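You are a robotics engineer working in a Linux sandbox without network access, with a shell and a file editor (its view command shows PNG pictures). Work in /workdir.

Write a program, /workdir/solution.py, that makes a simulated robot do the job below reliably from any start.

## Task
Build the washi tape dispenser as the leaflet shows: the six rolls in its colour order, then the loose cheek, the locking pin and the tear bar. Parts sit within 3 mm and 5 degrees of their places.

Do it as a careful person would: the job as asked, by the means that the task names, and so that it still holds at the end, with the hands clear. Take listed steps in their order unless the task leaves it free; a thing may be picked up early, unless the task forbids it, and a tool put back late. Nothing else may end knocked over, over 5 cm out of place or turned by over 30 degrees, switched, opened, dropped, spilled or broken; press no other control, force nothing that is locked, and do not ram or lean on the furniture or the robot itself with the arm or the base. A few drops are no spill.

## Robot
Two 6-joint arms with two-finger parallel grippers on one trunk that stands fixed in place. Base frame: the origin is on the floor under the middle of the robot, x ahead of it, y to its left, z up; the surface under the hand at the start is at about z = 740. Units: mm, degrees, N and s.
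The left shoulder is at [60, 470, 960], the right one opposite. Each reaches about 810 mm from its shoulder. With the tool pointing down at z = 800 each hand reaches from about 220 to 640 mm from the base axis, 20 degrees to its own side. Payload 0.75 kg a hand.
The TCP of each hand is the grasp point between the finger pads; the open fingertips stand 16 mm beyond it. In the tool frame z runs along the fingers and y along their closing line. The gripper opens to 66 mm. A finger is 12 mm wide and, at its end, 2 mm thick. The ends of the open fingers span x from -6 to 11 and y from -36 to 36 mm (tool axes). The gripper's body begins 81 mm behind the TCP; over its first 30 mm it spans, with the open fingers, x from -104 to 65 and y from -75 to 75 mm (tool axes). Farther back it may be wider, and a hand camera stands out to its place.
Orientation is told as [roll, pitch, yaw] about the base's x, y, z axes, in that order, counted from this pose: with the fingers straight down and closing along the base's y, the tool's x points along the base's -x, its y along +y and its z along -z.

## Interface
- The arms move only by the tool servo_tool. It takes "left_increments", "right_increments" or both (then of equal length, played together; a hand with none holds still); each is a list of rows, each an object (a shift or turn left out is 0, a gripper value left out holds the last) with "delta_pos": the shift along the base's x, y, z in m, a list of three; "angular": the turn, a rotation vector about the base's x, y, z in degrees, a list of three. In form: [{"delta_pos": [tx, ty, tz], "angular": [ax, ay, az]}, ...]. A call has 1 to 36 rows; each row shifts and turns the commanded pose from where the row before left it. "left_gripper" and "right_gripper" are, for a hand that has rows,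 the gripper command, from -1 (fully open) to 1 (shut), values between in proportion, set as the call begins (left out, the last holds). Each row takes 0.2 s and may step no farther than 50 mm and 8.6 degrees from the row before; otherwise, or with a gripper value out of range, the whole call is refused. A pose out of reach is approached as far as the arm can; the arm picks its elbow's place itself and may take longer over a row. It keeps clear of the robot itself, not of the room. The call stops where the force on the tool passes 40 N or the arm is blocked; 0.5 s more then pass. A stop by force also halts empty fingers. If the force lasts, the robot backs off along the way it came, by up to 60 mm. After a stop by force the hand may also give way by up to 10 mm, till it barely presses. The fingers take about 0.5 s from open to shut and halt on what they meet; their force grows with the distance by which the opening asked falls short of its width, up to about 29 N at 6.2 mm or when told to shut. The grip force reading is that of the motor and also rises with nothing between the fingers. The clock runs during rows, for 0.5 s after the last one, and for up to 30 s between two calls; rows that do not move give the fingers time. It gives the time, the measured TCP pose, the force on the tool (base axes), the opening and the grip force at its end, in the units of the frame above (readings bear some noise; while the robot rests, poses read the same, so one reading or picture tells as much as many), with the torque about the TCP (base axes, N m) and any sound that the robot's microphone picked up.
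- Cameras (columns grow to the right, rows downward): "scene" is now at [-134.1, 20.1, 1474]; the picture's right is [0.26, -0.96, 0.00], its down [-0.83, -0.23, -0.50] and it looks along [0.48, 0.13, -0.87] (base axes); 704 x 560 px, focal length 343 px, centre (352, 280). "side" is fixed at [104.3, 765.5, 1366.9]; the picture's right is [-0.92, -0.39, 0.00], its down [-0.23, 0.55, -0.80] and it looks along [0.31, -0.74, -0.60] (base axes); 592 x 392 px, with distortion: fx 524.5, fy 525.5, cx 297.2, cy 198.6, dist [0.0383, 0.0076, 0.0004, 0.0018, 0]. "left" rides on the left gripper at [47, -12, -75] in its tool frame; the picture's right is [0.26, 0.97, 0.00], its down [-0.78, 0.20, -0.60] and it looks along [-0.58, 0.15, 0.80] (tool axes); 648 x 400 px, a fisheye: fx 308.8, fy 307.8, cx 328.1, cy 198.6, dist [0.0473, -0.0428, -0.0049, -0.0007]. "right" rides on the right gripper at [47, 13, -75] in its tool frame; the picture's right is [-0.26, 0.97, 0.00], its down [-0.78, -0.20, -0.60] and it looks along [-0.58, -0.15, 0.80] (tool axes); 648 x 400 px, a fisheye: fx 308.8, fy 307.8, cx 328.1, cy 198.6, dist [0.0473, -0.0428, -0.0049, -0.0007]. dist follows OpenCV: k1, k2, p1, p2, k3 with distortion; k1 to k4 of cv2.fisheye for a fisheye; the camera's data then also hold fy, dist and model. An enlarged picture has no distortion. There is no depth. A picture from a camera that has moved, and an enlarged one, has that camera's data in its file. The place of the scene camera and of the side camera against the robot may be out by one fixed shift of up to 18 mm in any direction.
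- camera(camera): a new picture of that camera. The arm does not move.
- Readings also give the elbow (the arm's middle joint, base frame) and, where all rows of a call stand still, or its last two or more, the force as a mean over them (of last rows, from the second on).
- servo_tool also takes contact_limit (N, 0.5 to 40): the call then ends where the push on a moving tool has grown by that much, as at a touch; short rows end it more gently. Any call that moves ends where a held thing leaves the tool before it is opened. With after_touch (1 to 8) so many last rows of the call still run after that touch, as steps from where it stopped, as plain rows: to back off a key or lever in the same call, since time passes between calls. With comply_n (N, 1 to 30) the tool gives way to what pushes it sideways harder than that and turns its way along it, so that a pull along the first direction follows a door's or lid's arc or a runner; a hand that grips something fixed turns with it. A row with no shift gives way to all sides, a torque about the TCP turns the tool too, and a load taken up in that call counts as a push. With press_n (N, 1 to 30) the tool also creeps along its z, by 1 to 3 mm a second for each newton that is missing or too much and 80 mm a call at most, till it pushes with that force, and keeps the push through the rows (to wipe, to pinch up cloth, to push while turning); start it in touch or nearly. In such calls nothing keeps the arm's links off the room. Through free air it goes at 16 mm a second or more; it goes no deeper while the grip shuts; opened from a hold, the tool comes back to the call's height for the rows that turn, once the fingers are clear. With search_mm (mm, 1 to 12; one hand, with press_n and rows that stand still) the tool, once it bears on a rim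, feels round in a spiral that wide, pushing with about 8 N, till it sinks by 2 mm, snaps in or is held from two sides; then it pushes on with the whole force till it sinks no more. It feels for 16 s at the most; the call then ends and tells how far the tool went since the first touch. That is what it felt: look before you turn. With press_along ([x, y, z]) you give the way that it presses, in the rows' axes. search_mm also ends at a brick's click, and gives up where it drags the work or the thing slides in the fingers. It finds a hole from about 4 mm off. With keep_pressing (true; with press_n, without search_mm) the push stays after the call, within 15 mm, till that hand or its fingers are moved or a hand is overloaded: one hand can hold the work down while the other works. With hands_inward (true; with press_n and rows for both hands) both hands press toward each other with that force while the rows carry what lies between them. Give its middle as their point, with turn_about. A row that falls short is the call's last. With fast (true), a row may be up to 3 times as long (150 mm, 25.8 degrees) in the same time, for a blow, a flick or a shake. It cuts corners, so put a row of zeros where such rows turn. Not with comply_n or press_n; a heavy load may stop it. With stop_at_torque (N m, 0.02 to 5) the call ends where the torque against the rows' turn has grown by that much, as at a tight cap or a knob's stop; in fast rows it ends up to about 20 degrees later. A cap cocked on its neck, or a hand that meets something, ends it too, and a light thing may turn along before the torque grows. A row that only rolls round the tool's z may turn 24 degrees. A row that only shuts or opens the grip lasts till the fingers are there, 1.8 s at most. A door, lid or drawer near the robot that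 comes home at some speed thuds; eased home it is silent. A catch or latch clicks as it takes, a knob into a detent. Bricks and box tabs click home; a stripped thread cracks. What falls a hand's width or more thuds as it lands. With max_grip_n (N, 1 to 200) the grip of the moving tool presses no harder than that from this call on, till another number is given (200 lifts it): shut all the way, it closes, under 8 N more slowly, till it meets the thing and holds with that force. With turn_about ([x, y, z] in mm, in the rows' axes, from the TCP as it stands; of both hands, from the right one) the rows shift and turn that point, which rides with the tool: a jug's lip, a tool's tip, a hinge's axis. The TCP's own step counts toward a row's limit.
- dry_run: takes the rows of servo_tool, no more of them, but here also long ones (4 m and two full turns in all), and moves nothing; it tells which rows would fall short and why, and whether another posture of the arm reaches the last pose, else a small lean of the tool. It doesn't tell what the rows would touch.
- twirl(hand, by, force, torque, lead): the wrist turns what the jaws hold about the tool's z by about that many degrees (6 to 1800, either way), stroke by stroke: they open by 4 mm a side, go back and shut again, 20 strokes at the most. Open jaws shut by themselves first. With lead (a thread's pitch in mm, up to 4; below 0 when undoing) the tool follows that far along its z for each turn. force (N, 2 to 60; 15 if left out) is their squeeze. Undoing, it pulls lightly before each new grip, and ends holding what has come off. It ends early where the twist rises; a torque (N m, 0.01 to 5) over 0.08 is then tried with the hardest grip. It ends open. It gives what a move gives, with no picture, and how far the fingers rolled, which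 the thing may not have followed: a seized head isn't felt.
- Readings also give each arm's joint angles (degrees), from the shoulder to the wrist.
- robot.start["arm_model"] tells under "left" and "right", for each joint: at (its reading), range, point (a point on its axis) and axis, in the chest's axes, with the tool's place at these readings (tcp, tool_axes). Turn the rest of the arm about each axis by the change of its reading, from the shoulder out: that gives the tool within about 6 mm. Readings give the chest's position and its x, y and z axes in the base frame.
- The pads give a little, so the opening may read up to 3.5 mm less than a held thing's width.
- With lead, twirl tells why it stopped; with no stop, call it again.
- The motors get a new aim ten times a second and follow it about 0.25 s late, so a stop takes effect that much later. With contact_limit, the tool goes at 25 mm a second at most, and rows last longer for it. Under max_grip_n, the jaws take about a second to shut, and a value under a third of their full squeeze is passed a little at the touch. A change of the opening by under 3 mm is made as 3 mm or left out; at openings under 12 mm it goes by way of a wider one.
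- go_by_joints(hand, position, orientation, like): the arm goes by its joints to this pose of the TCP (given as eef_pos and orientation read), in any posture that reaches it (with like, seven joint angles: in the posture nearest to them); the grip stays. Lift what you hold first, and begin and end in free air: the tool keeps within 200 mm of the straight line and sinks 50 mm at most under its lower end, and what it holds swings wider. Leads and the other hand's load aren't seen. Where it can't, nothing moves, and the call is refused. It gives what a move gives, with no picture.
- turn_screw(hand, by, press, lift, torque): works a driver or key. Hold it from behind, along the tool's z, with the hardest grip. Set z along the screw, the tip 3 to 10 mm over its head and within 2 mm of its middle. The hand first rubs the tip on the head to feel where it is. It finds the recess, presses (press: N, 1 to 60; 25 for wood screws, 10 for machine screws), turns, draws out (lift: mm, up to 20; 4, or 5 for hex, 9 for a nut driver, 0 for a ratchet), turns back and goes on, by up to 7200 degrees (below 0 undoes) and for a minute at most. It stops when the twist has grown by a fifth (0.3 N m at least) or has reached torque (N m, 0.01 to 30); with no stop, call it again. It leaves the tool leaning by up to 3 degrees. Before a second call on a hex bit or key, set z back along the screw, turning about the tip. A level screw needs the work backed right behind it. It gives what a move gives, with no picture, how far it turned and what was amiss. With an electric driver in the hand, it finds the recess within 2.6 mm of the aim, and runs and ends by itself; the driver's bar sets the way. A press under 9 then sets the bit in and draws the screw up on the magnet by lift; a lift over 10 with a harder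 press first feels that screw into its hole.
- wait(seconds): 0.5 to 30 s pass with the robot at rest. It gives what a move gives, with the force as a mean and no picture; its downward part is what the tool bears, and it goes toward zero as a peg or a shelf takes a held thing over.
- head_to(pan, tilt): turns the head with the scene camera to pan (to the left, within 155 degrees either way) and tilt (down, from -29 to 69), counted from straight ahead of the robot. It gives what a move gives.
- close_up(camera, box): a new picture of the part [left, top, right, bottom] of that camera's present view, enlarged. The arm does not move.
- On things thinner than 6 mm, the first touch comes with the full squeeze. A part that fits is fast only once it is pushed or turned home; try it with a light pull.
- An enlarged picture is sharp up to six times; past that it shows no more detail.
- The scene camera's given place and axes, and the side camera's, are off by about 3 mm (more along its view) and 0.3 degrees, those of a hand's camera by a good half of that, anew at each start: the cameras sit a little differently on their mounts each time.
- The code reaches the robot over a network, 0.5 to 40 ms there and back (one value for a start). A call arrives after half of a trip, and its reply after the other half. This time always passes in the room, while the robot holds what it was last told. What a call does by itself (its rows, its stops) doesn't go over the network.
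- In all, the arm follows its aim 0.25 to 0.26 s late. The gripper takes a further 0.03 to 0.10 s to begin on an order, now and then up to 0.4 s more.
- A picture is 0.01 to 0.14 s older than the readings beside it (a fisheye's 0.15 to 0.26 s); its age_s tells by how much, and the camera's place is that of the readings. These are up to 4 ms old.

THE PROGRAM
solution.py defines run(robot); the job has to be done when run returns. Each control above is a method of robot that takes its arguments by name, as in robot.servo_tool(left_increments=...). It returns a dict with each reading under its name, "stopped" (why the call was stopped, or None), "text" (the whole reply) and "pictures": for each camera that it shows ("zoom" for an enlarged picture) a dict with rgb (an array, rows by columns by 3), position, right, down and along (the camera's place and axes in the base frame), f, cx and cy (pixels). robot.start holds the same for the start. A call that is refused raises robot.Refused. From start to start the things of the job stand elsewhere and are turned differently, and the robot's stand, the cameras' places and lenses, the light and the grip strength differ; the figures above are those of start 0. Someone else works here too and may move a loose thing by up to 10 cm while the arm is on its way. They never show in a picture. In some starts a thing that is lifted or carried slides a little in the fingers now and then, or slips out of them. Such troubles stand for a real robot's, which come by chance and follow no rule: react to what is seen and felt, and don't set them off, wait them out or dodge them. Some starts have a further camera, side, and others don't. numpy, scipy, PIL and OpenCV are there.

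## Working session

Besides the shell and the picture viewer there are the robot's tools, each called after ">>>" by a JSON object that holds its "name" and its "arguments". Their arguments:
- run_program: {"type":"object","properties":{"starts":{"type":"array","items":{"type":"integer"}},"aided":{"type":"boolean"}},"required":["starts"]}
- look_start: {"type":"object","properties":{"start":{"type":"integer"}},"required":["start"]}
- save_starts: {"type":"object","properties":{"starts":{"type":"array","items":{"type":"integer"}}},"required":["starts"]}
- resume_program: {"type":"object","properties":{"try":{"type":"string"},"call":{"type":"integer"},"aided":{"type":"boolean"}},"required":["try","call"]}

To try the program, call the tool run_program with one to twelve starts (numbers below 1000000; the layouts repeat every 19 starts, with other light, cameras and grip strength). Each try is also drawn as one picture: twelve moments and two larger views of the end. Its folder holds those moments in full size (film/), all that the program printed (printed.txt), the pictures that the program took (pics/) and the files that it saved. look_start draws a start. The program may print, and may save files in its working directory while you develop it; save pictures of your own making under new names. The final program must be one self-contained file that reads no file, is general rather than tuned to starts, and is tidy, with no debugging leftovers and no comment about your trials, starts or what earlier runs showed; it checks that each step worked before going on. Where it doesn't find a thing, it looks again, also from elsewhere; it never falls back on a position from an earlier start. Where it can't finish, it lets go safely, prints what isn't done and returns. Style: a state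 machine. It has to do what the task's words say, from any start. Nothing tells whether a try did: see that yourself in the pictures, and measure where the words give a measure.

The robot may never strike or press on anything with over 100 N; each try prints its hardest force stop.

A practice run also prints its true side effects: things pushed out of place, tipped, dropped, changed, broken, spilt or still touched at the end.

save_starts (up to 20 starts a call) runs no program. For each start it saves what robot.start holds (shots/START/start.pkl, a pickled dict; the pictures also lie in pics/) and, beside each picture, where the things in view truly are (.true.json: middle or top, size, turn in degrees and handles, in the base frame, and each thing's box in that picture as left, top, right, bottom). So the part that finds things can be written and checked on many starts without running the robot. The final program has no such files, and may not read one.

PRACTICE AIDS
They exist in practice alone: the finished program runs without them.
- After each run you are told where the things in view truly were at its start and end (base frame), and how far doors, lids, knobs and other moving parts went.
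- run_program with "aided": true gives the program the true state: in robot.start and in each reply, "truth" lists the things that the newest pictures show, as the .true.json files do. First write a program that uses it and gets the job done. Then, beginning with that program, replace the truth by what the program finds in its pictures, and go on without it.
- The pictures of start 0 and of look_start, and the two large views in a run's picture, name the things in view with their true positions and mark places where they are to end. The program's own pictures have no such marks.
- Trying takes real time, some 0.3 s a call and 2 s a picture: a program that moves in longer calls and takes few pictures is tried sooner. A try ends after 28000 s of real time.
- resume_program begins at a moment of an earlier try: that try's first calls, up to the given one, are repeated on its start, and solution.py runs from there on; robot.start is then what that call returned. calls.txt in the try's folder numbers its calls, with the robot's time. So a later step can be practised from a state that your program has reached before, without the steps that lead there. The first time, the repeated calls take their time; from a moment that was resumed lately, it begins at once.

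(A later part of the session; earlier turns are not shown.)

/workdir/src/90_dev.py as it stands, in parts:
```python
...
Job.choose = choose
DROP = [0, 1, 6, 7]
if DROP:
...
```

```bash
cd /workdir && cat src/50_arm.py
```

```text
# ---------------------------------------------------------------- an arm

DOWN = turn(y=180)
# Sections of a finger in tool axes: z, x from and to, y from and to (counted from the pad).
FINGER = np.array([(15.5, -3, 8, 0, 2.5), (-10, -11, 12.5, 0, 12.5), (-35, -19, 17, 6, 22), (-40, -22, 27, 5, 28),
                   (-70, -22, 24, 6, 28)])
PALM = np.vstack([box_points(centre, half, 0, 18) for centre, half in (
    ((0, 0, -90.5), (35, 75, 20.5)), ((-67, 0, -108), (37, 23, 27)), ((47.5, 0, -82.5), (17.5, 25, 17.5)),
    ((0, 0, -170), (35, 30, 60)))])


def finger_mesh(side):
    return Mesh(solid(2, [(z, np.array([(a, c), (b, c), (b, d), (a, d)]) * (1, side)) for z, a, b, c, d in FINGER], BLACK))


def finger_points():
    points = []
    for z in np.r_[15.5:-20:-3.5, -25:-71:-7.5]:
        a, b, c, d = (np.interp(-z, -FINGER[:, 0], column) for column in FINGER.T[1:])
        points += [(x, y, z) for x in (a, (a + b) / 2, b) for y in (c, d)]
    return np.array(points)


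class Arm:
    """One arm with its hand camera.

    The joint readings are off by unknown amounts, which a Kalman filter learns from the hand camera:
    bias holds six joint offsets, a shift, and a six-fold remainder that fades as the hand moves on.
    The joints are soft and stick, so each command leads by their droop, by their play along the way
    they are to go, and by a share of the misses so far.
    """

    UPPER, FOREARM, HAND = (59.55, 0, 300), 300.0, 199.7
    LOW, HIGH = np.array([-170, -98, 25, -165, 12, -169]), np.array([170, 68.5, 168, 165, 122, 169])
    STILL = np.array([0.025, 0.025, 0.03, 0.06, 0.06, 0.1])
    PLAY, SLUGGISH = np.array([0.14, 0.84, 0.28, 0.14, 0.15, 0.15]), np.array([0.04, 0.12, 0.3, 0.08, 0.12, 0.06])
    REMAINDER = np.array([1.5, 1.5, 1.5, 0.5, 0.5, 0.5])
    UNKNOWN = np.diag(np.r_[0.8, 1.2, 2.5, 3, 2.5, 3, 7, 7, 2, REMAINDER] ** 2)
    PAD = finger_points()
    PUSH = 8.0

    def __init__(self, robot, name):
        side = 1 if name == 'left' else -1
        self.robot, self.name = robot, name
        self.shoulder = np.array(robot.start['chest position']) + (60, 470 * side, 0)
        self.signs = np.array([-side, 1, 1, -side, 1, -side])
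        self.home = shift(290, 450 * side, 1030) @ DOWN
        self.tool = Node(name, shift())
        self.camera = Node('camera', shift(), self.tool)
        self.fingers = [Node('finger', shift(), self.tool, finger_mesh(s)) for s in (1, -1)]
        self.grip, self.settled, self.held, self.white = Node('grip', shift(), self.tool), shift(), None, None
        self.bias = np.zeros(15)
        self.spread = self.UNKNOWN.copy()
        self.note(robot.start)
        self.camera.local = inv(self.frames(self.joints)[-1]) @ camera_pose(robot.start['pictures'][name])
        self.aim = pose(self.frames(self.joints)[-1][:3, 3], DOWN[:3, :3])
        self.lead = self.free_lead = np.r_[self.droop(self.aim)[:3], 0, 0, 0]
        self.learn(self.sensitivity()[:3], np.zeros(3), np.full(3, 9.0))

    # kinematics

    def frames(self, joints):
        """The frame after each joint, and the tool's."""
        out, t = [], pose(self.shoulder)
        for k, offset in enumerate((0, 0, self.UPPER, (0, 0, self.FOREARM), 0, 0)):
            t = t @ pose(offset, rot((0, joints[k], 0) if k in (1, 2, 4) else (0, 0, joints[k])))
            out.append(t)
        return out + [t @ shift(z=self.HAND)]

    def jacobian(self, joints):
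        *frames, tool = self.frames(joints)
        axes = np.array([frame[:3, 1 if k in (1, 2, 4) else 2] for k, frame in enumerate(frames)])
        levers = tool[:3, 3] - np.array(frames)[:, :3, 3]
        return np.hstack([np.radians(np.cross(axes, levers)), axes]).T

    def tool_at(self, joints):
        """Where the tool truly is at these joint readings."""
        return changed(self.frames(joints + self.bias[:6])[-1], self.bias[9:] + np.r_[self.bias[6:9], 0, 0, 0])

    def solve(self, tools):
        """The joint readings that put the tool at these true poses; not a number where none do."""
        tools = np.asarray(tools)
        axes = rot(-self.bias[12:]) @ tools[..., :3, :3]
        wrist = tools[..., :3, 3] - self.bias[6:9] - self.bias[9:12] - self.HAND * axes[..., 2] - self.shoulder
        x, y, z = np.moveaxis(wrist, -1, 0)
        upper, bend = np.hypot(*self.UPPER[::2]), np.arctan2(*self.UPPER[::2])
        cosine = (x * x + y * y + z * z - upper ** 2 - self.FOREARM ** 2) / (2 * upper * self.FOREARM)
        elbow, waist = np.arccos(np.where(np.abs(cosine) < 1, cosine, np.nan)), np.arctan2(y, x)
        lift = np.arctan2(np.hypot(x, y), z) - np.arctan2(self.FOREARM * np.sin(elbow), upper + self.FOREARM * np.cos(elbow))
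        cw, sw, cp, sp = np.cos(waist), np.sin(waist), np.cos(lift + elbow), np.sin(lift + elbow)
        forearm = np.moveaxis(np.array([[cw * cp, sw * cp, -sp], [-sw, cw, 0 * cw], [cw * sp, sw * sp, cp]]), (0, 1), (-2, -1))
        m = np.moveaxis(forearm @ axes, (-2, -1), (0, 1))
        joints = [waist, lift - bend, elbow + bend, np.arctan2(m[1, 2], m[0, 2]), np.arccos(np.clip(m[2, 2], -1, 1)),
                  np.arctan2(m[2, 1], -m[2, 0])]
        return np.degrees(np.stack(joints, -1)) - self.bias[:6]

    def spare(self, joints):
        """Degrees left to the nearer limit of each joint."""
        return np.nan_to_num(np.minimum(joints - self.LOW, self.HIGH - joints), nan=-99)

    def room(self, joints, opening, things):
        """The least clearance of hand and forearm at these joint readings."""
        tool, elbow = self.tool_at(joints), self.frames(joints + self.bias[:6])[2][:3, 3]
        finger = self.PAD + (0, opening / 2, 0)
        points = np.vstack([apply(tool, np.vstack([finger, finger * (1, -1, 1), PALM])),
                            np.linspace(apply(tool, (0, 0, -self.HAND)), elbow, 8)])
        return clearance(points, np.repeat([1.0, 7.0, 50.0], [2 * len(finger), len(PALM), 8]), things)

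    def in_view(self, tools, points):
        """For each of these tool poses, the share of the points that the camera has in view beyond the fingers."""
        cameras = tools @ self.camera.local
        right, down, along = np.moveaxis((points - cameras[..., None, :3, 3]) @ cameras[..., :3, :3], -1, 0)
        return ((np.abs(right) < 0.9 * along) & (np.abs(down + 0.5 * along) < 0.4 * along)).mean(-1)

    # what the readings and the camera tell

    def note(self, reply):
        angles = np.delete(reply[self.name + '_joint angles'], 2) * self.signs
        turned = Rotation.from_euler('xyz', reply[self.name + '_orientation'], degrees=True).as_matrix()
        miss = change(self.frames(angles)[-1], pose(reply[self.name + '_eef_pos'], turned) @ DOWN)
        rows = np.vstack([np.eye(6), self.jacobian(angles)])
        self.joints = angles + np.linalg.lstsq(rows, np.r_[np.zeros(6), miss], rcond=None)[0]
        self.opening = reply[self.name + '_gripper_width']
        self.tool.local = self.tool_at(self.joints)
        for finger, side in zip(self.fingers, (1, -1)):
            finger.local = shift(y=side * self.opening / 2)

    def sensitivity(self):
        return np.hstack([self.jacobian(self.joints + self.bias[:6]), np.eye(6, 3), np.eye(6)])

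    def doubt(self):
        """How far the tool may be from where it is thought to be."""
        rows = self.sensitivity()
        return np.sqrt(np.diag(rows @ self.spread @ rows.T) + np.repeat([0.7, 0.3], 3) ** 2)

    def learn(self, rows, miss, noise):
        gain = self.spread @ rows.T @ np.linalg.inv(rows @ self.spread @ rows.T + np.diag(noise ** 2))
        self.bias += gain @ miss
        self.spread -= gain @ rows @ self.spread

    def mistrust(self):
        """What was learned may have come from a thing that had been moved."""
        self.spread += self.UNKNOWN / 3

    def seen_at(self, where, doubt):
        self.learn(self.sensitivity(), change(self.tool_at(self.joints), where), doubt + np.repeat([0.5, 0.15], 3))
        self.bias[9:] += change(self.tool_at(self.joints), where)
        self.tool.local = self.tool_at(self.joints)

    def picture(self):
        """The hand camera's pictures are late, so the arm first comes to rest."""
        time.sleep(0.4)
        picture = self.robot.close_up(camera=self.name, box=[124, 0, 524, 400])['pictures']['zoom']
        self.camera.local = inv(self.frames(self.joints)[-1]) @ camera_pose(picture)
        view = View(picture, self.camera, self.white)
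        self.white = view.white
        return view

    # moving

    def droop(self, tool):
        """How the tool hangs below its command and tips out of it."""
        out = (tool[:3, 3] - self.shoulder) * (1, 1, 0)
        return np.r_[0, 0, -0.04 * np.linalg.norm(out), 0.0036 * np.cross((0, 0, 1), out) - 0.74 * tool[:3, 1]]

    def command(self, aims, opening=None):
        """Sends the command through these joint positions."""
        rows, before = [], self.tool.local
        for aim in aims:
            aim = self.frames(aim)[-1]
            aim = changed(aim, self.lead - self.droop(aim))
            step = change(self.aim, aim)
            count = int(max(gap(self.aim, aim) / (45, 8))) + 1
            rows += [{'delta_pos': (step[:3] / count / 1000).tolist(), 'angular': (step[3:] / count).tolist()}] * count
            self.aim = aim
        grip = {} if opening is None else {self.name + '_gripper': float(np.clip(1 - opening / 33, -1, 1))}
        for first in range(0, len(rows), 36):
            reply = self.robot.servo_tool(**{self.name + '_increments': rows[first:first + 36]}, **grip)
            self.note(reply)
            if reply['stopped']:
                self.aim = self.frames(self.joints)[-1]
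                break
        keep = np.exp(-np.linalg.norm(change(before, self.tool.local) / np.repeat([200, 60], 3)))
        fade = np.r_[np.ones(9), np.full(6, keep)]
        self.bias *= fade
        self.spread = self.spread * np.outer(fade, fade) + np.diag((1 - fade ** 2) * np.r_[np.zeros(9), self.REMAINDER ** 2])
        self.tool.local = self.tool_at(self.joints)
        if reply['stopped']:
            raise Trouble(f"the {self.name} arm stopped: {reply['stopped']}")

    def follow(self, path, gain=0.8, most=8.0, opening=None):
        """Runs through these joint readings, then leads by a share of the miss more, up to most mm."""
        if self.spare(np.array(path)).min() < -2:
            raise Trouble(f'the {self.name} arm cannot reach there')
        aims, at, way = [], self.joints, np.zeros(6)
        for joints in path:
            step = np.abs(joints - at)
            at, way = np.where(step > self.STILL, joints, at), np.where(step > self.STILL, np.sign(joints - at), way)
            play = self.PLAY + self.SLUGGISH * np.minimum(step, 1) + (0, 0.47 * np.sin(np.radians(joints[1])), 0, 0, 0, 0)
            aims += [joints + way * play] if aims else [self.joints + way * play, joints + way * play]
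        self.command(aims + aims[-1:], opening)
        miss = change(self.frames(self.joints)[-1], self.frames(path[-1])[-1])
        self.lead = self.lead + miss * min(gain, most / (np.linalg.norm(miss[:3]) + 1e-6))

    def travel(self, path, gain=0.8, opening=None):
        """Follows a path through free air, and keeps the lead that the arm needs there."""
        self.follow(path, gain, opening=opening)
        self.free_lead = self.lead

    def straight(self, goal, stride):
        """Poses on the straight way from the tool to the goal."""
        start = self.tool.pose
        count = int(max(gap(start, goal) / (stride, stride / 3))) + 1
        return [changed(start, change(start, goal) * k / count) for k in range(1, count + 1)]

    def go(self, goal, within=1.5):
        """Goes straight to a pose through free air."""
        for _ in range(4):
            self.travel(self.solve(self.straight(goal, 12)), 0.6)
            if (gap(self.tool.pose, goal) < (within, within / 2)).all():
                break

    def feel(self, goal, stride, within=0.9, tries=4):
        """Goes to a pose in short steps, with a few newtons at most. Tells whether nothing held it up."""
        way = self.straight(goal, stride)
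        for where in way:
            lags, lead = [], self.lead
            for _ in range(tries):
                self.follow([self.solve(where)], 0.3, 1.0)
                extra = self.lead - self.free_lead
                self.lead = self.free_lead + extra * min(1, self.PUSH / (np.linalg.norm(extra[:3]) + 1e-6))
                lags.append(change(self.tool.pose, where)[:3])
                if np.linalg.norm(lags[-1]) < (within if where is way[-1] else 2.2):
                    break
            if np.linalg.norm([*lags, np.mean(lags, axis=0)], axis=1).min() > 2.2:
                self.lead = lead
                self.rest()
                return False
        return True

    def drag(self, goal):
        """Draws something heavy to a pose: the command runs ahead till the load follows."""
        way = self.straight(goal, 8)
        for where in way + way[-1:] * 4:
            self.follow([self.solve(where)], 0.5, 4.0)
            if gap(self.tool.pose, goal)[0] < 6 or gap(self.tool.pose, where)[0] > 30:
                break

    def take(self, part, grasp, seat):
        """The part rides between the fingers, which have centred it and set it square when the tool was at seat."""
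        off = change(shift(), inv(seat) @ part.pose @ grasp)
        self.grip.local = self.settled = changed(shift(), off * (1, 0, 1, 0, 1, 0))
        self.held, part.parent, part.local, part.leaning = part, self.grip, inv(grasp), False

    def rest(self, opening=None, rows=2):
        """Takes the lead off the command, so that the arm stays without pressing, and sets the fingers."""
        self.command([self.joints] * rows, opening)
```

```bash
cd /workdir && cat src/60_plan.py
```

```text
# ---------------------------------------------------------------- grasps and ways

@dataclass
class Stage:
    """A pose that a carried part passes, how far it may be off across and along its way, and the steps to it.

    always: even a part that is nearly home goes by way of it.
    """
    where: np.ndarray
    across: float = 3.0
    along: float = 3.0
    stride: float = 6.0
    always: bool = False


@dataclass(eq=False)
class Hold:
    """A way to hold a part: the tool's pose in the part's frame, and the openings on the table, in the grip and at the stand."""
    cost: float
    grasp: np.ndarray
    openings: tuple
    arm: Arm = None

    def opening_for(self, part):
        return self.openings[0 if part.parent is None else 2]


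@dataclass
class Handling:
    """How a sort of part is taken and set.

    flips and spins: turns that leave it alike; a flip swaps its ends. lift: what frees it from its
    seat. keys: the points that must line up as it goes in. axes: those that must be true in the end.
    play: how far it can lie off in its seat on the stand. halts: how it may be set down on the table,
    the best first. grabs: further holds, which only serve to shift it when it has fallen.
    berth: the more room that the fingers leave as they set it.
    """
    holds: list
    flips: list
    spins: list
    lift: float
    keys: list
    axes: list
    play: list = None
    halts: list = ()
    grabs: list = ()
    berth: float = 0.0


def holds_at(point, axis, leans, yaws, depth, openings, cost=0.0):
    """Holds that lean about the closing line, with the fingertips so far beyond the point."""
    return [Hold(cost + extra, pose(point) @ turn(**{axis: lean}) @ turn(z=yaw) @ DOWN @ shift(-1.5, 0, depth - 15.5), openings)
            for lean in leans for yaw, extra in yaws]


def grabs_at(point, closing, leans, depth, openings):
    """Holds for a part that lies flat; their closing line is turned about x by the angle closing."""
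    return [replace(hold, grasp=pose(point) @ turn(x=closing) @ hold.grasp)
            for hold in holds_at((0, 0, 0), 'y', leans, ((0, 0), (180, 0)), depth, openings, 2)]


SLANTS = np.arange(54, 127, 18)
ROLL = Handling(holds_at((3, 0, 0), 'y', range(-40, 41, 10), ((180, 0), (0, 0.4)), 10, (62, 43, 54))
                + holds_at((5.5, 0, 0), 'y', range(-40, 41, 10), ((180, 0), (0, 0.4)), 10, (62, 43, 54), 0.5)
                + holds_at((3, 0, 0), 'y', (50, 58), ((180, 0), (0, 0)), 5, (62, 43, 54), 1),
                [shift(), turn(z=180)], [turn(x=a) for a in range(0, 360, 8)], 12, [(-7.5, 0, 0), (7.5, 0, 0)], [0],
                [2, 0.1, 0.1, 0, 0.7, 0.7], [shift(z=22.2), shift(z=7.5) @ turn(y=-90)],
                grabs_at((0, 18.8, 0), 0, (78, 90, 102), 2, (26, 7, 20))
                + holds_at((0, 0, 18.8), 'y', (0,), ((90, 0), (-90, 0)), 9, (36, 14.5, 30), 2))
CHEEK = Handling(holds_at((0, -39, -3), 'x', range(-56, 57, 8), ((-90, 0), (90, 1.5)), 11, (50, 15.5, 28))
                 + holds_at((0, 19, 14), 'x', range(-56, 57, 8), ((90, 0.5), (-90, 1.5)), 11, (50, 15.5, 28))
                 + holds_at((0, -15, 20), 'x', range(24, 57, 8), ((-90, 1), (90, 2)), 9, (50, 15.5, 28))
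                 + holds_at((3, 1.5, 11), 'y', (45, 55), ((180, 0), (0, 0)), 5, (66, 56.5, 66), 3)
                 + holds_at((-3, 1.5, 11), 'y', (-45, -55), ((180, 0), (0, 0)), 5, (66, 56.5, 66), 3),
                 [shift()], [shift()], 8, [(-8, 9, 9), (-8, -9, -9), (8, 0, 0), (0, -30, -44)], [0, 2],
                 [2, 0.2, 0.1, 0.2, 0.3, 0.7], cheek_kind().lies,
                 grabs_at((0, 1.5, 11), 0, np.r_[SLANTS, -SLANTS], 2, (66, 56.5, 66))
                 + grabs_at((0, 19.8, 0), 0, (90, -90), -1, (30, 20, 28))
                 + grabs_at((0, 0, 18.8), 90, (90, -90), -1, (28, 18, 26))
                 + grabs_at((0, 0, -26.8), 90, (90, -90), -1, (44, 34, 42))
                 + holds_at((0, -41, -20), 'x', (72, 90, 108), ((90, 0), (-90, 0)), 9, (40, 15.5, 28), 2), 1.5)
# Holds in which the hand's camera doesn't see the pin's tip or an end of the bar cost more.
PIN = Handling([hold for leans, depth, cost in (((-14, -22), 5, 0), ((0, -30), 5, 0.6), ((14, 28, 42, -42), 5, 2),
                                                ((48, 56, -48, -56), 3.5, 2))
                for hold in holds_at((0, 0, 84), 'y', leans, ((0, 0),), depth, (44, 14, 30), cost)],
               [shift()], [turn(z=a) for a in range(0, 360, 10)], 30, [(0, 0, 0), (0, 0, 40)], [],
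               [1, 1, 0.1, 1, 1, 0], [shift(-46, 0, 3) @ turn(y=86.2)],
               grabs_at((0, 0, 84), 0, SLANTS, 3, (28, 14, 26)) + grabs_at((0, 0, 62), 0, SLANTS, 2.5, (18, 5.5, 18)))
BAR = Handling([hold for x, cost in ((-24, 0), (0, 2.5), (20, 3)) for hold in
                holds_at((x, 0, 26), 'y', range(-40, 41, 10), ((0, 0),), 8, (40, 3.6, 14), cost)],
               [shift(), turn(z=180)], [shift()], 14, [(-60, 0, 6), (60, 0, 6), (0, 0, 26)], [0],
               [2, 0.3, 0.1, 0.5, 0.1, 0.2])
STAND = Handling([replace(hold, grasp=AXLE @ turn(x=a) @ hold.grasp) for a in range(-30, 31, 15) for hold in
                  holds_at((-3, 0, 0), 'y', range(-30, 41, 10), ((180, 0), (0, 0.2)), 10, (56, 26.7, 56))],
                 [shift()], [shift()], 0, [], [])


def roll_route(x):
    """Over the tenon and along the axle, to this place on it."""
    stages = [Stage(AXLE @ shift(88, 0, 46)), Stage(AXLE @ shift(84), 2.0, stride=12), Stage(AXLE @ shift(47), 1.5, stride=8)]
    if x < 15:
        stages.append(Stage(AXLE @ shift(x + 10, 0, -0.4), 1.8, stride=8))
    return stages + [Stage(AXLE @ shift(x, 0, -0.8), 1.8, 1.1)]


# Rolls that follow push the earlier ones inward rather than outward, so the last ones are set a little short.
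ROLL_LEADS = (-0.3, -0.3, 0, 0.3, 0.8, 1.0)
CHEEK_ROUTE = [Stage(AXLE @ shift(100, 0, 30)), Stage(AXLE @ shift(83, 0, 0.7), 1.2), Stage(AXLE @ shift(68, 0, 0.3), 1.8),
               Stage(AXLE @ shift(50, 0, 0.3), 1.8), Stage(AXLE @ shift(42, 0, 0.3), 2.2, 1.8)]
PIN_ROUTE = [Stage(PIN_PLACE @ shift(26, 0, 80)), Stage(PIN_PLACE @ shift(1.5, 0, 64), 1.6),
             Stage(PIN_PLACE @ shift(0.3, 0, 57), 1.1, 1.5), Stage(PIN_PLACE @ shift(z=44), 2.0),
             Stage(PIN_PLACE @ shift(z=22), 2.8, 4.0), Stage(PIN_PLACE @ shift(z=2), 3.5, 6.0)]
BAR_ROUTE = [Stage(BAR_PLACE @ shift(0, -8, 50)), Stage(BAR_PLACE @ shift(z=24), 1.6, stride=9),
             Stage(BAR_PLACE @ shift(z=16), 1.2, 1.5), Stage(BAR_PLACE @ shift(z=8), 1.5, 2.0, always=True),
             Stage(BAR_PLACE @ shift(z=1), 2.2, 5.0)]


def route_down(where):
    """Straight down till the part rests."""
    return [Stage(shift(z=30) @ where, 9, 9), Stage(shift(z=-1) @ where, 9, 9)]


def route_from(where, route):
    """What is left of a route for a part that is some way in already."""
    to_go = lambda start: gap(start, route[-1].where)[0]
    left = [stage for stage in route[1:-1] if stage.always or to_go(stage.where) < to_go(where) - 4]
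    return [Stage(pose(where[:3, 3]))] + left + route[-1:]


class Part(Thing):
    """A thing that the hands take, with its place on the stand and the route there."""

    def __init__(self, name, kind, handling, place=None, route=None):
        super().__init__(name, kind)
        self.handling, self.place, self.route = handling, place, route


@dataclass(eq=False)
class Plan:
    """How a part is held, the turn of its frame that goes with it, and its route in the anchor's frame."""
    cost: float
    hold: Hold = None
    relabel: np.ndarray = None
    route: list = None
    anchor: Node = None

    def __lt__(self, other):
        return self.cost < other.cost


class Planner:
    """Chooses grasps and ways that the arms reach and that touch nothing."""

    LOOK = (70, 30)
    EASE = np.array([10, 8, 33, 15, 12, 20])

    def __init__(self, arms, known, on_table):
        self.arms, self.known, self.on_table = arms, known, on_table
        self.table = Node('table', shift())
        self.snags = []

    def obstacles(self, part):
        return [thing for thing in self.known() if thing is not part]

    def cheapest(self, arm, tools, openings, things, extra=0.0, berth=0.0):
        """Of several sequences of tool poses, the one with the least lean, strain and crowding.

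        Poses like those in which a step has failed cost more.
        """
        for snag in self.snags:
            alike = (tools[..., :3, :3] * snag[:3, :3]).sum((-1, -2)) > 1 + 2 * np.cos(np.radians(15))
            extra = extra + 1.2 * (alike & (np.linalg.norm(tools[..., :3, 3] - snag[:3, 3], axis=-1) < 45)).any(1)
        joints = arm.solve(tools)
        spare, lean = arm.spare(joints), np.degrees(np.arccos(np.clip(-tools[..., 2, 2], -1, 1)))
        costs = ((lean / 30) ** 2 + 4 * (np.maximum(1 - spare / self.EASE, 0) ** 2).sum(-1)).max(1) + extra
        costs[(spare.min((1, 2)) < 0) | (lean.max(1) > 62) | (np.ptp(joints, axis=1).max(1) > 90)] = np.inf
        best = 14.0, None
        for k in np.argsort(costs):
            total = costs[k]
            if total >= best[0]:
                break
            for position, opening in zip(joints[k], openings):
                room = arm.room(position, opening, things) - berth
                total = max(total, np.inf if room < 0 else costs[k] + 2 * max(1 - room / 4, 0) ** 2)
                if total >= best[0]:
                    break
            else:
                best = total, k
        return best

    def taking(self, part, where, holds, like=None):
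        """For each hold that works on the part lying there: its cost, and the turn of the part's frame for it.

        like gives for each hold a pose that the part's frame has to be turned like.
        """
        handling, things, out = part.handling, self.obstacles(part), {}
        every = np.array([flip @ spin for flip in handling.flips for spin in handling.spins])
        backs = np.array([shift(z=-back) for back in (0, *self.LOOK)])
        for hold in holds:
            turns = every[[((where @ every) * like[hold])[:, :3, :3].sum((1, 2)).argmax()]] if like else every
            cost, k = self.cheapest(hold.arm, (where @ turns @ hold.grasp)[:, None] @ backs, [hold.opening_for(part)] * 3, things)
            if k is not None:
                out[hold] = cost, turns[k]
        return out

    def putting(self, part, route, anchor, holds):
        """For each hold that works along the route: its cost, and the route with the part turned to suit."""
        handling, things, out = part.handling, self.obstacles(part), {}
        turns = np.array(handling.spins if len(handling.spins) > 1 else handling.flips)
        stages = anchor.pose @ np.array([stage.where for stage in route[::-1]])
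        for hold in holds:
            _, shut, loose = hold.openings
            tools = stages @ (turns @ hold.grasp)[:, None]
            seen = hold.arm.in_view(tools, apply(anchor.pose, anchor.cloud[::7])).min(1) if anchor is not self.table else 1
            tools = np.concatenate([tools[:, :1], tools[:, :1] @ shift(z=-45), tools], axis=1)
            blind = 5 * np.maximum(1 - seen / 0.13, 0) ** 2
            cost, k = self.cheapest(hold.arm, tools, [loose] * 2 + [shut] * len(route), things, blind, handling.berth)
            if k is not None:
                out[hold] = cost, [replace(stage, where=stage.where @ turns[k]) for stage in route]
        return out

    @staticmethod
    def joined(takes, puts, anchor):
        plans = [Plan(hold.cost + takes[hold][0] + puts[hold][0], hold, takes[hold][1], puts[hold][1], anchor)
                 for hold in takes if hold in puts]
        return min(plans, default=Plan(np.inf))

    def holds(self, part, holds=None):
        return [replace(hold, arm=arm) for arm in self.arms for hold in (part.handling.holds if holds is None else holds)]

    def transfer(self, part, where, route, anchor):
        """The best plan to take the part from there along the route."""
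        takes = self.taking(part, where, self.holds(part))
        return self.joined(takes, self.putting(part, route, anchor, takes), anchor)

    def nudge(self, part, local, stand):
        """The best plan to lead a part on from where it lies on the stand, without turning it."""
        puts = self.putting(part, route_from(local, part.route), stand, self.holds(part))
        like = {hold: stand.pose @ route[0].where for hold, (_, route) in puts.items()}
        return self.joined(self.taking(part, stand.pose @ local, puts, like), puts, stand)

    def free_spots(self, part, rounds=1):
        """Bare places on the table to set a part down; in each round two that both arms reach, and one near each arm."""
        spots = np.array([(x, y, TABLE + 15) for x in range(260, 601, 20) for y in range(-360, 361, 20)], float)
        room = np.min([thing.distance(spots) for thing in self.obstacles(part)], axis=0) - part.radius
        ring = np.insert(circle(part.radius + 35, 8), 2, -15, axis=1)
        bare = (room > 12) & self.on_table(spots[:, None] + ring).all(1)
        spots, crowding = spots[bare], 2 * np.maximum(50 - room[bare], 0)
        far = np.array([np.linalg.norm(spots[:, :2] - arm.shoulder[:2], axis=1) for arm in self.arms])
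        out = []
        for score in (far.max(0), far.max(0), *(np.abs(far - 450) + 0.3 * far[::-1])) * rounds:
            taken = [np.linalg.norm(spots - spot, axis=1) < 35 for spot in out]
            if len(spots):
                out.append(spots[np.argmin(score + crowding + 1000 * np.any(taken, axis=0))])
        return [shift(x, y, TABLE) for x, y, _ in out]

    def halting(self, part, holds, puts, halts, rounds):
        """For each hold that can set the part down where one of the puts can follow: the cost of it all, and the route."""
        out = {}
        for halt, spot, yaw in itertools.product(halts, self.free_spots(part, rounds), range(0, int(part.kind.period), 30)):
            there = spot @ turn(z=yaw) @ halt
            onward = 7 + self.joined(self.taking(part, there, puts), puts, None).cost
            hopeful = [hold for hold in holds if onward < out.get(hold, (np.inf,))[0]]
            for hold, (cost, route) in self.putting(part, route_down(there), self.table, hopeful).items():
                if onward + cost < out.get(hold, (np.inf,))[0]:
                    out[hold] = onward + cost, route
        return out

    def plan(self, part, stand, held=None):
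        """The best next move for a part: to its place, or to a halt where a better hold can be taken."""
        if part.parent is stand:
            return self.nudge(part, part.local, stand)
        holds, halts = self.holds(part), part.handling.halts
        takes = {held: (0.0, shift())} if held else self.taking(part, part.pose, holds)
        best = self.joined(takes, self.putting(part, part.route, stand, takes), stand)
        if part.handling is ROLL and best.cost > 3:
            x = min(part.place[0, 3] + 28, 29)
            first = self.joined(takes, self.putting(part, roll_route(x), stand, takes), stand)
            best = min(best, replace(first, cost=2 + first.cost + self.nudge(part, AXLE @ shift(x, 0, -1.7), stand).cost))
        if not halts or best.cost <= 8:
            return best

        def few(found, count):
            return dict(sorted(found.items(), key=lambda item: item[0].cost + item[1][0])[:count])

        def by_halt(count, halts, rounds):
            return self.joined(takes, self.halting(part, few(takes, count), few(puts, count), halts, rounds), self.table)

        puts = self.putting(part, part.route, stand, holds)
        best = min(best, by_halt(12, halts[:1], 1))
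        if best.cost > 13:
            takes.update({} if held else self.taking(part, part.pose, self.holds(part, part.handling.grabs)))
            best = min(best, by_halt(30, halts, 3))
        if best.hold is None and takes:
            puts = self.halting(part, holds, few(puts, 30), halts[:1], 2)
            best = by_halt(None, halts, 2)
        return best

    def setting_down(self, part, held):
        """The best plan to set a held part on the table as it hangs."""
        hanging = pose(-part.pose[:3, :3] @ part.middle, part.pose[:3, :3])
        hanging[2, 3] -= apply(hanging, part.mesh.points)[:, 2].min()
        takes = {held: (0.0, shift())}
        routes = [route_down(spot @ turn(z=yaw) @ hanging) for spot in self.free_spots(part) for yaw in range(0, 360, 45)]
        return min((self.joined(takes, self.putting(part, route, self.table, takes), self.table) for route in routes),
                   default=Plan(np.inf))

    def handy_spot(self, stand):
        """Where to draw the stand, unturned, so that both arms reach the end of its axle with ease."""
        things = self.obstacles(stand)
        outline = np.vstack([stand.cloud[::3], apply(AXLE @ shift(88), box_points((0, 0, -5), (10, 40, 36), 0, 15))])
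        rim = box_points((0, 0, 0), (102, 64, 0), 0, 15)

        def room(where):
            return min(thing.distance(apply(where, outline)).min() for thing in things)

        def crowding(where):
            return np.interp(room(where), (0, 22, 45), (70, 12, 0))

        def spans(where):
            return [np.linalg.norm(apply(where, point)[:2] - arm.shoulder[:2])
                    for arm in self.arms for point in ((88, 7, 0), (30, -32, 0))]

        def reach(where):
            return max(spans(where)) + 0.2 * np.mean(spans(where)) + 0.12 * gap(stand.pose, where)[0]

        if max(spans(stand.pose)) < 615:
            return None
        start = min(room(stand.pose) - 2, 14)
        best = reach(stand.pose) + crowding(stand.pose) - 25, None
        spots = [pose((x, y, TABLE), stand.pose[:3, :3]) for x in range(300, 541, 15) for y in range(-120, 121, 15)]
        for where in sorted(spots, key=reach):
            if reach(where) > best[0]:
                break
            way = [changed(stand.pose, change(stand.pose, where) * share) for share in np.linspace(0.1, 1, 10)]
            cost = reach(where) + crowding(where)
            if cost < best[0] and self.on_table(apply(where, rim)).all() and all(room(step) > start for step in way):
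                best = cost, where
        return best[1]

    def path(self, arm, goal):
        """Joint readings that lead to a tool pose, as low as is safely clear of everything."""
        ends, things = np.array([arm.tool.pose, goal]), self.obstacles(arm.held)
        inward = np.array([unit((arm.shoulder - end[:3, 3]) * (1, 1, 0)) for end in ends])

        def room(joints):
            least = arm.room(joints, arm.opening, things)
            if arm.held:
                least = min(least, clearance(apply(arm.tool_at(joints) @ arm.grip.local @ arm.held.local, arm.held.cloud), 0.0, things))
            return least

        first, last = arm.joints, arm.solve(goal)
        if arm.spare(last).min() < -2:
            raise Trouble(f'the {arm.name} arm cannot reach there')
        rooms = np.array([room(first), room(last)])
        away = lambda joints: np.linalg.norm(ends[:, :3, 3] - arm.tool_at(joints)[:3, 3], axis=1)
        detours = sorted(itertools.product(range(0, 331, 30), (0, 50, 130)), key=lambda pair: pair[0] + 2 * pair[1])
        for margin, (rise, pull) in itertools.product((20, 11, 4), detours):
            vias = ends.copy()
            vias[:, 2, 3] = np.maximum(ends[:, 2, 3], ends[:, 2, 3].min() + rise)
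            vias[:, :3, 3] += pull * inward
            corners = np.vstack([first, arm.solve(vias), last])
            if arm.spare(corners[1:3]).min() < -2:
                continue
            path = [first]
            for a, b in zip(corners, corners[1:]):
                count = int(np.ceil(np.linalg.norm((b - a) / (2.2, 2.2, 3, 5, 4, 6)) - 0.01))
                path += [a + (b - a) * k / count for k in range(1, count + 1)]
            if all(room(joints) > min(margin, *(rooms - 1.5 + margin / 80 * away(joints))) for joints in path):
                return path[1:] or [last]
        raise Trouble(f'the {arm.name} arm has no free way')
```

```bash
cd /workdir && cat lg.sh; ls runs | tail -5; ls runs/027*; for d in runs/027*/*/; do echo $d; grep -n "TROUBLE" $d/dev.txt | head -12; done
```

```text
#!/bin/bash
# lg.sh RUN t0 t1 [pattern]
awk -v a=$2 -v b=$3 '$1+0>=a && $1+0<=b' runs/$1/dev.txt | grep -E "${4:-.}" | sed -E 's/ +/ /g; s/\[ /[/g; s/ \]/]/g; s/\. / /g; s/\.\]/]/g' | cut -c1-${5:-200}
027_start114
027_start117
027_start119
027_start120
027_start121
runs/027_start113:
calls.txt
dev.txt
end.pkl
film
film.png
looks.pkl
moves.pkl
o001_all.jpg
o002_scene.jpg
o003_left.jpg
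o004_left.jpg
o005_scene.jpg
o006_right.jpg
o007_right.jpg
o008_scene.jpg
o009_all.jpg
o010_left.jpg
o011_left.jpg
o012_left.jpg
o013_left.jpg
o014_scene.jpg
o015_left.jpg
o016_left.jpg
o017_left.jpg
o018_left.jpg
o019_left.jpg
o020_left.jpg
o021_left.jpg
o022_scene.jpg
o023_left.jpg
o024_left.jpg
o025_scene.jpg
o026_all.jpg
o027_left.jpg
o028_left.jpg
o029_left.jpg
o030_left.jpg
o031_left.jpg
o032_left.jpg
o033_left.jpg
o034_left.jpg
o035_scene.jpg
o036_right.jpg
o037_right.jpg
o038_scene.jpg
o039_all.jpg
o040_left.jpg
o041_left.jpg
o042_left.jpg
o043_left.jpg
o044_scene.jpg
o045_left.jpg
o046_left.jpg
o047_scene.jpg
o048_all.jpg
o049_left.jpg
o050_left.jpg
o051_left.jpg
o052_left.jpg
o053_left.jpg
o054_left.jpg
o055_left.jpg
o056_scene.jpg
o057_left.jpg
o058_left.jpg
o059_scene.jpg
o060_all.jpg
o061_left.jpg
o062_left.jpg
o063_left.jpg
o063_z.jpg
o064_left.jpg
o064_z.jpg
o065_left.jpg
o065_z.jpg
o066_left.jpg
o066_z.jpg
o067_left.jpg
o067_z.jpg
o068_left.jpg
o068_z.jpg
o069_scene.jpg
pics
printed.txt
solution.py

runs/027_start114:
calls.txt
dev.txt
end.pkl
film
film.png
looks.pkl
moves.pkl
o001_all.jpg
o002_scene.jpg
o003_right.jpg
o004_right.jpg
o005_scene.jpg
o006_all.jpg
o007_right.jpg
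o008_right.jpg
o009_right.jpg
o010_right.jpg
o011_scene.jpg
o012_right.jpg
o013_right.jpg
o014_right.jpg
o015_right.jpg
o016_right.jpg
o017_right.jpg
o018_right.jpg
o019_scene.jpg
o020_left.jpg
o021_left.jpg
o022_scene.jpg
o023_all.jpg
o024_right.jpg
o025_right.jpg
o026_right.jpg
o027_right.jpg
o028_scene.jpg
o029_right.jpg
o030_right.jpg
o031_right.jpg
o032_right.jpg
o033_right.jpg
o034_right.jpg
o035_right.jpg
o036_scene.jpg
o037_right.jpg
o038_right.jpg
o039_scene.jpg
o040_all.jpg
o041_right.jpg
o042_right.jpg
o043_right.jpg
o044_right.jpg
o045_scene.jpg
o046_right.jpg
o047_right.jpg
o048_right.jpg
o049_right.jpg
o050_right.jpg
o051_right.jpg
o052_right.jpg
o053_scene.jpg
o054_left.jpg
o055_left.jpg
o056_scene.jpg
o057_all.jpg
o058_left.jpg
o059_left.jpg
o060_left.jpg
o060_z.jpg
o061_left.jpg
o061_z.jpg
o062_left.jpg
o062_z.jpg
o063_left.jpg
o063_z.jpg
o064_left.jpg
o064_z.jpg
o065_left.jpg
o065_z.jpg
o066_scene.jpg
pics
printed.txt
solution.py

runs/027_start117:
calls.txt
dev.txt
end.pkl
film
film.png
looks.pkl
moves.pkl
o001_all.jpg
o002_scene.jpg
o003_left.jpg
o004_scene.jpg
o005_all.jpg
o006_right.jpg
o007_right.jpg
o008_scene.jpg
o009_right.jpg
o010_right.jpg
o011_scene.jpg
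o012_all.jpg
o013_right.jpg
o014_right.jpg
o015_right.jpg
o016_right.jpg
o017_right.jpg
o018_right.jpg
o019_right.jpg
o020_right.jpg
o021_right.jpg
o022_right.jpg
o023_right.jpg
o024_right.jpg
o025_right.jpg
o026_scene.jpg
o027_right.jpg
o028_right.jpg
o029_scene.jpg
o030_all.jpg
o031_left.jpg
o032_left.jpg
o033_left.jpg
o034_left.jpg
o035_left.jpg
o036_left.jpg
o037_left.jpg
o038_scene.jpg
o039_right.jpg
o040_right.jpg
o041_right.jpg
o042_right.jpg
o043_scene.jpg
o044_right.jpg
o045_right.jpg
o046_scene.jpg
o047_right.jpg
o048_right.jpg
o049_right.jpg
o050_right.jpg
o051_right.jpg
o052_right.jpg
o053_right.jpg
o054_right.jpg
o055_scene.jpg
o056_left.jpg
o057_left.jpg
o058_scene.jpg
o059_all.jpg
o060_right.jpg
o061_right.jpg
o062_scene.jpg
o063_all.jpg
o064_right.jpg
o065_right.jpg
o066_scene.jpg
o067_right.jpg
o068_right.jpg
o069_right.jpg
o069_z.jpg
o070_right.jpg
o070_z.jpg
o071_right.jpg
o071_z.jpg
o072_right.jpg
o072_z.jpg
o073_right.jpg
o073_z.jpg
o074_right.jpg
o074_z.jpg
o075_right.jpg
o075_z.jpg
o076_scene.jpg
pics
printed.txt
solution.py

runs/027_start119:
calls.txt
dev.txt
end.pkl
film
film.png
looks.pkl
moves.pkl
o001_all.jpg
o002_scene.jpg
o003_left.jpg
o004_left.jpg
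o005_scene.jpg
o006_right.jpg
o007_right.jpg
o008_scene.jpg
o009_all.jpg
o010_right.jpg
o011_right.jpg
o012_right.jpg
o013_right.jpg
o014_right.jpg
o015_right.jpg
o016_right.jpg
o017_scene.jpg
o018_left.jpg
o019_left.jpg
o020_scene.jpg
o021_all.jpg
o022_left.jpg
o023_left.jpg
o024_left.jpg
o025_left.jpg
o026_scene.jpg
o027_right.jpg
o028_right.jpg
o029_right.jpg
o030_right.jpg
o031_right.jpg
o032_right.jpg
o033_right.jpg
o034_right.jpg
o035_right.jpg
o036_right.jpg
o037_scene.jpg
o038_right.jpg
o039_right.jpg
o040_scene.jpg
o041_all.jpg
o042_right.jpg
o043_right.jpg
o044_scene.jpg
o045_all.jpg
o046_right.jpg
o047_right.jpg
o048_right.jpg
o049_right.jpg
o050_scene.jpg
o051_right.jpg
o052_right.jpg
o053_right.jpg
o054_right.jpg
o055_scene.jpg
o056_right.jpg
o057_right.jpg
o058_right.jpg
o059_right.jpg
o060_right.jpg
o061_right.jpg
o062_right.jpg
o063_scene.jpg
o064_left.jpg
o065_left.jpg
o066_scene.jpg
o067_all.jpg
o068_left.jpg
o069_left.jpg
o070_scene.jpg
o071_left.jpg
o072_left.jpg
o073_left.jpg
o073_z.jpg
o074_left.jpg
o074_z.jpg
o075_left.jpg
o075_z.jpg
o076_left.jpg
o076_z.jpg
o077_left.jpg
o077_z.jpg
o078_left.jpg
o078_z.jpg
o079_left.jpg
o079_z.jpg
o080_scene.jpg
pics
printed.txt
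solution.py

runs/027_start120:
calls.txt
dev.txt
end.pkl
film
film.png
looks.pkl
moves.pkl
o001_all.jpg
o002_scene.jpg
o003_right.jpg
o004_right.jpg
o005_scene.jpg
o006_all.jpg
o007_right.jpg
o008_right.jpg
o009_right.jpg
o010_right.jpg
o011_right.jpg
o012_right.jpg
o013_right.jpg
o014_right.jpg
o015_scene.jpg
o016_left.jpg
o017_left.jpg
o018_scene.jpg
o019_all.jpg
o020_right.jpg
o021_right.jpg
o022_right.jpg
o023_right.jpg
o024_right.jpg
o025_right.jpg
o026_right.jpg
o027_scene.jpg
o028_right.jpg
o029_right.jpg
o030_scene.jpg
o031_all.jpg
o032_right.jpg
o033_right.jpg
o034_right.jpg
o035_right.jpg
o036_right.jpg
o037_right.jpg
o038_right.jpg
o039_right.jpg
o040_right.jpg
o041_scene.jpg
o042_left.jpg
o043_left.jpg
o044_scene.jpg
o045_all.jpg
o046_left.jpg
o047_left.jpg
o048_scene.jpg
o049_all.jpg
o050_left.jpg
o051_left.jpg
o052_scene.jpg
o053_right.jpg
o054_right.jpg
o055_right.jpg
o055_z.jpg
o056_right.jpg
o056_z.jpg
o057_right.jpg
o057_z.jpg
o058_right.jpg
o058_z.jpg
o059_right.jpg
o059_z.jpg
o060_right.jpg
o060_z.jpg
o061_scene.jpg
pics
printed.txt
solution.py

runs/027_start121:
calls.txt
dev.txt
end.pkl
film
film.png
looks.pkl
moves.pkl
o001_all.jpg
o002_scene.jpg
o003_left.jpg
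o004_left.jpg
o005_scene.jpg
o006_right.jpg
o007_right.jpg
o008_scene.jpg
o009_all.jpg
o010_right.jpg
o011_right.jpg
o012_right.jpg
o013_right.jpg
o014_right.jpg
o015_right.jpg
o016_right.jpg
o017_scene.jpg
o018_left.jpg
o019_left.jpg
o020_left.jpg
o021_left.jpg
o022_scene.jpg
o023_left.jpg
o024_left.jpg
o025_scene.jpg
o026_all.jpg
o027_left.jpg
o028_left.jpg
o029_left.jpg
o030_left.jpg
o031_left.jpg
o032_left.jpg
o033_left.jpg
o034_scene.jpg
o035_left.jpg
o036_left.jpg
o037_left.jpg
o038_left.jpg
o039_left.jpg
o040_scene.jpg
o041_right.jpg
o042_right.jpg
o043_scene.jpg
o044_all.jpg
o045_right.jpg
o046_right.jpg
o047_right.jpg
o048_right.jpg
o049_scene.jpg
o050_left.jpg
o051_left.jpg
o052_left.jpg
o053_left.jpg
o054_left.jpg
o055_left.jpg
o056_left.jpg
o057_left.jpg
o058_scene.jpg
o059_left.jpg
o060_left.jpg
o061_scene.jpg
o062_all.jpg
o063_right.jpg
o064_right.jpg
o065_right.jpg
o065_z.jpg
o066_scene.jpg
o067_right.jpg
o067_z.jpg
o068_scene.jpg
o069_right.jpg
o069_z.jpg
o070_scene.jpg
o071_right.jpg
o071_z.jpg
o072_scene.jpg
o073_right.jpg
o073_z.jpg
o074_right.jpg
o074_z.jpg
o075_right.jpg
o075_z.jpg
o076_right.jpg
o076_z.jpg
o077_right.jpg
o077_z.jpg
o078_right.jpg
o078_z.jpg
o079_right.jpg
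o079_z.jpg
o080_right.jpg
o080_z.jpg
o081_right.jpg
o081_z.jpg
o082_right.jpg
o082_z.jpg
o083_right.jpg
o083_z.jpg
o084_scene.jpg
pics
printed.txt
solution.py
runs/027_start113/film/
runs/027_start113/pics/
runs/027_start114/film/
runs/027_start114/pics/
runs/027_start117/film/
runs/027_start117/pics/
runs/027_start119/film/
runs/027_start119/pics/
runs/027_start120/film/
runs/027_start120/pics/
runs/027_start121/film/
runs/027_start121/pics/grep: runs/027_start113/film//dev.txt: No such file or directory
grep: runs/027_start113/pics//dev.txt: No such file or directory
grep: runs/027_start114/film//dev.txt: No such file or directory
grep: runs/027_start114/pics//dev.txt: No such file or directory
grep: runs/027_start117/film//dev.txt: No such file or directory
grep: runs/027_start117/pics//dev.txt: No such file or directory
grep: runs/027_start119/film//dev.txt: No such file or directory
grep: runs/027_start119/pics//dev.txt: No such file or directory
grep: runs/027_start120/film//dev.txt: No such file or directory
grep: runs/027_start120/pics//dev.txt: No such file or directory
grep: runs/027_start121/film//dev.txt: No such file or directory
grep: runs/027_start121/pics//dev.txt: No such file or directory
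```

```bash
cd /workdir && sed -i 's/^DROP = \[0, 1, 6, 7\]/DROP = []/' src/90_dev.py && python3 build.py && cat p1.py | head -50; nproc
```

```text
2035 lines
from world import *
ims=[]
for st in (map(int,sys.argv[1:]) if sys.argv[1:] else range(19)):
    T=world(st);r=FR(st);arms=[Arm(r,'left'),Arm(r,'right')];P=Planner(arms,lambda:list(T.values()),lambda p:p[...,0]>250);S=T['stand'];t0=time.time()
    if st in(5,9): T['leaflet'].put(shift(640,0,740)@turn(z=-90))
    w=P.handy_spot(S) if os.environ.get('DRAW') else None;d=[round(np.linalg.norm(apply(S.pose,p)[:2]-a.shoulder[:2])) for a in arms for p in((88,7,0),(30,-32,0))]
    im=np.full((450,400,3),255,np.uint8)
    def draw(t,c):
        for p in apply(t.pose,t.cloud): cv2.circle(im,(int(225-p[1]/2.2),int(450-p[0]/2.2)),1,c,-1)
    for t in T.values(): draw(t,(0,0,0))
    if w is not None:
        pl=P.transfer(S,S.pose,[Stage(S.pose),Stage(w)],P.table);d=(gap(S.pose,w)[0].round(),pl.hold and pl.hold.arm.name,round(pl.cost,1));S.put(w);draw(S,(0,0,255))
    out=f'{st:2d} {S.local[0,3]:4.0f} {S.local[1,3]:4.0f} {yaw_of(S.pose):5.0f} |'
    for n in ORDER+['cheek','pin','bar']:
        p=T[n];out+=' '
        for leg in range(3):
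            pl=P.plan(p,S)
            if not pl.hold: out+='INF';break
            out+=pl.hold.arm.name[0]+('T' if pl.anchor is P.table else '')+'%.1f'%pl.cost
            e=pl.anchor.pose@pl.route[-1].where
            if gap(e,S.pose@p.place)[0]<2.5: break
            if pl.anchor is S: p.put(S.pose@AXLE@shift(pl.route[-1].where[0,3],0,-1.7),S)
            else: p.put(shift(z=1)@e);draw(p,(255,0,0))
        p.put(S.pose@p.place,S)
    print(out,*d,'%.0fs'%(time.time()-t0),flush=True);ims.append(im)
montage([cv2.copyMakeBorder(i[:400],0,0,0,0,0) for i in ims],'pics/a.png',5,330)
2
```

```bash
cd /workdir && (DRAW=1 python3 p1.py > p1_now.txt 2>&1 &) ; for s in 117 120; do grep -n -B12 "have not got" runs/027_start$s/dev.txt | sed -E 's/ +/ /g' | cut -c1-220; echo; done; head -5 runs/027_start117/calls.txt | cut -c1-300
```

```text
188- 684.4 travel left 47 miss [-0.7 -1.1 3.9 -1.1 -0.3 0.1] lead [ 1.4 0.2 -16.3 0.2 -0.5 0.3]
189- 684.4 == choose pin call 443
190- 684.4 inspect 58 blue roll [ 0.4 -0. -0. ] yellow roll [-0.3 -0. -0. ] cheek [-0.4 0. 0. ]
191- 684.4 found 59 [-0. 0. -5.6 -0.2 -0.4 0. ] missing ['pin']
192- 684.4 == search pin call 450
193- 696.9 == prepare pin call 461
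194- 696.9 plan right 16.2 table [ 417. -180.2 742. ] lean 4 4 cpu 15.4
195- 696.9 == pick pin call 462
196- 723.3 travel right 46 miss [-3. -1.6 0.1 -0.6 0.1 0.3] lead [ 3.9 1.2 -13.2 0.3 -0.3 -0.1]
197- 723.3 look 60 c465 | pin 0.91/533 || grip tool [-0.1 -0.1 0.6 0.6 -0.5 -0.3] w 18.2
198- 727.1 look 61 c468 | pin 0.86/638 || grip tool [ 0.7 -0.9 1.3 0. -0.7 -0.1] w 18.2
199- 737.2 feel True 8 [ 0.2 -0. -0.6 0. -0.1 0.1] F [-2.1, -0.6, 0.1]
200: 738.8 TROUBLE Trouble('the fingers have not got the pin')

151- 545.3 feel True 4 [0.7 0.4 1.5 0. 0.1 0.1] F [-0.5, 0.4, -3.7]
152- 556.0 travel left 39 miss [-1.5 -0.2 -0.8 -0.7 0.4 0.2] lead [ 2.4 -0.7 -13.5 0.1 -0.3 0.1]
153- 556.0 == choose pin call 376
154- 556.0 inspect 44 blue roll [0.6 0. 0. ] yellow roll [-0. 0. 0.] cheek [-0.5 0. 0. ]
155- 556.0 found 45 [-0. -0. -4.6 0.2 0.3 -0. ] missing []
156- 556.0 == prepare pin call 384
157- 556.0 plan left 17.4 table [320. 26. 742.] lean 11 4 cpu 16.3
158- 556.0 == pick pin call 384
159- 586.7 travel left 47 miss [-2.5 2.9 -2.4 0.5 0. -0.1] lead [ 4.5 -3. -11.6 -0.3 -0.3 0.2]
160- 586.7 look 46 c387 | pin 0.88/522 || grip tool [ 0.4 3.2 0.7 0.2 -0.9 0.9] w 18.0
161- 589.8 look 47 c389 | pin 0.81/609 || grip tool [ 0.9 0.3 0. -0. 0.2 0. ] w 18.0
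162- 598.6 feel True 7 [-0.5 -0.5 0.4 -0.2 0.1 0. ] F [-5.4, 4.4, 1.0]
163: 600.1 TROUBLE Trouble('the fingers have not got the pin')

1 8.1 s servo_tool
2 10.2 s servo_tool
3 15.6 s servo_tool
4 16.8 s head_to
5 16.8 s camera
```

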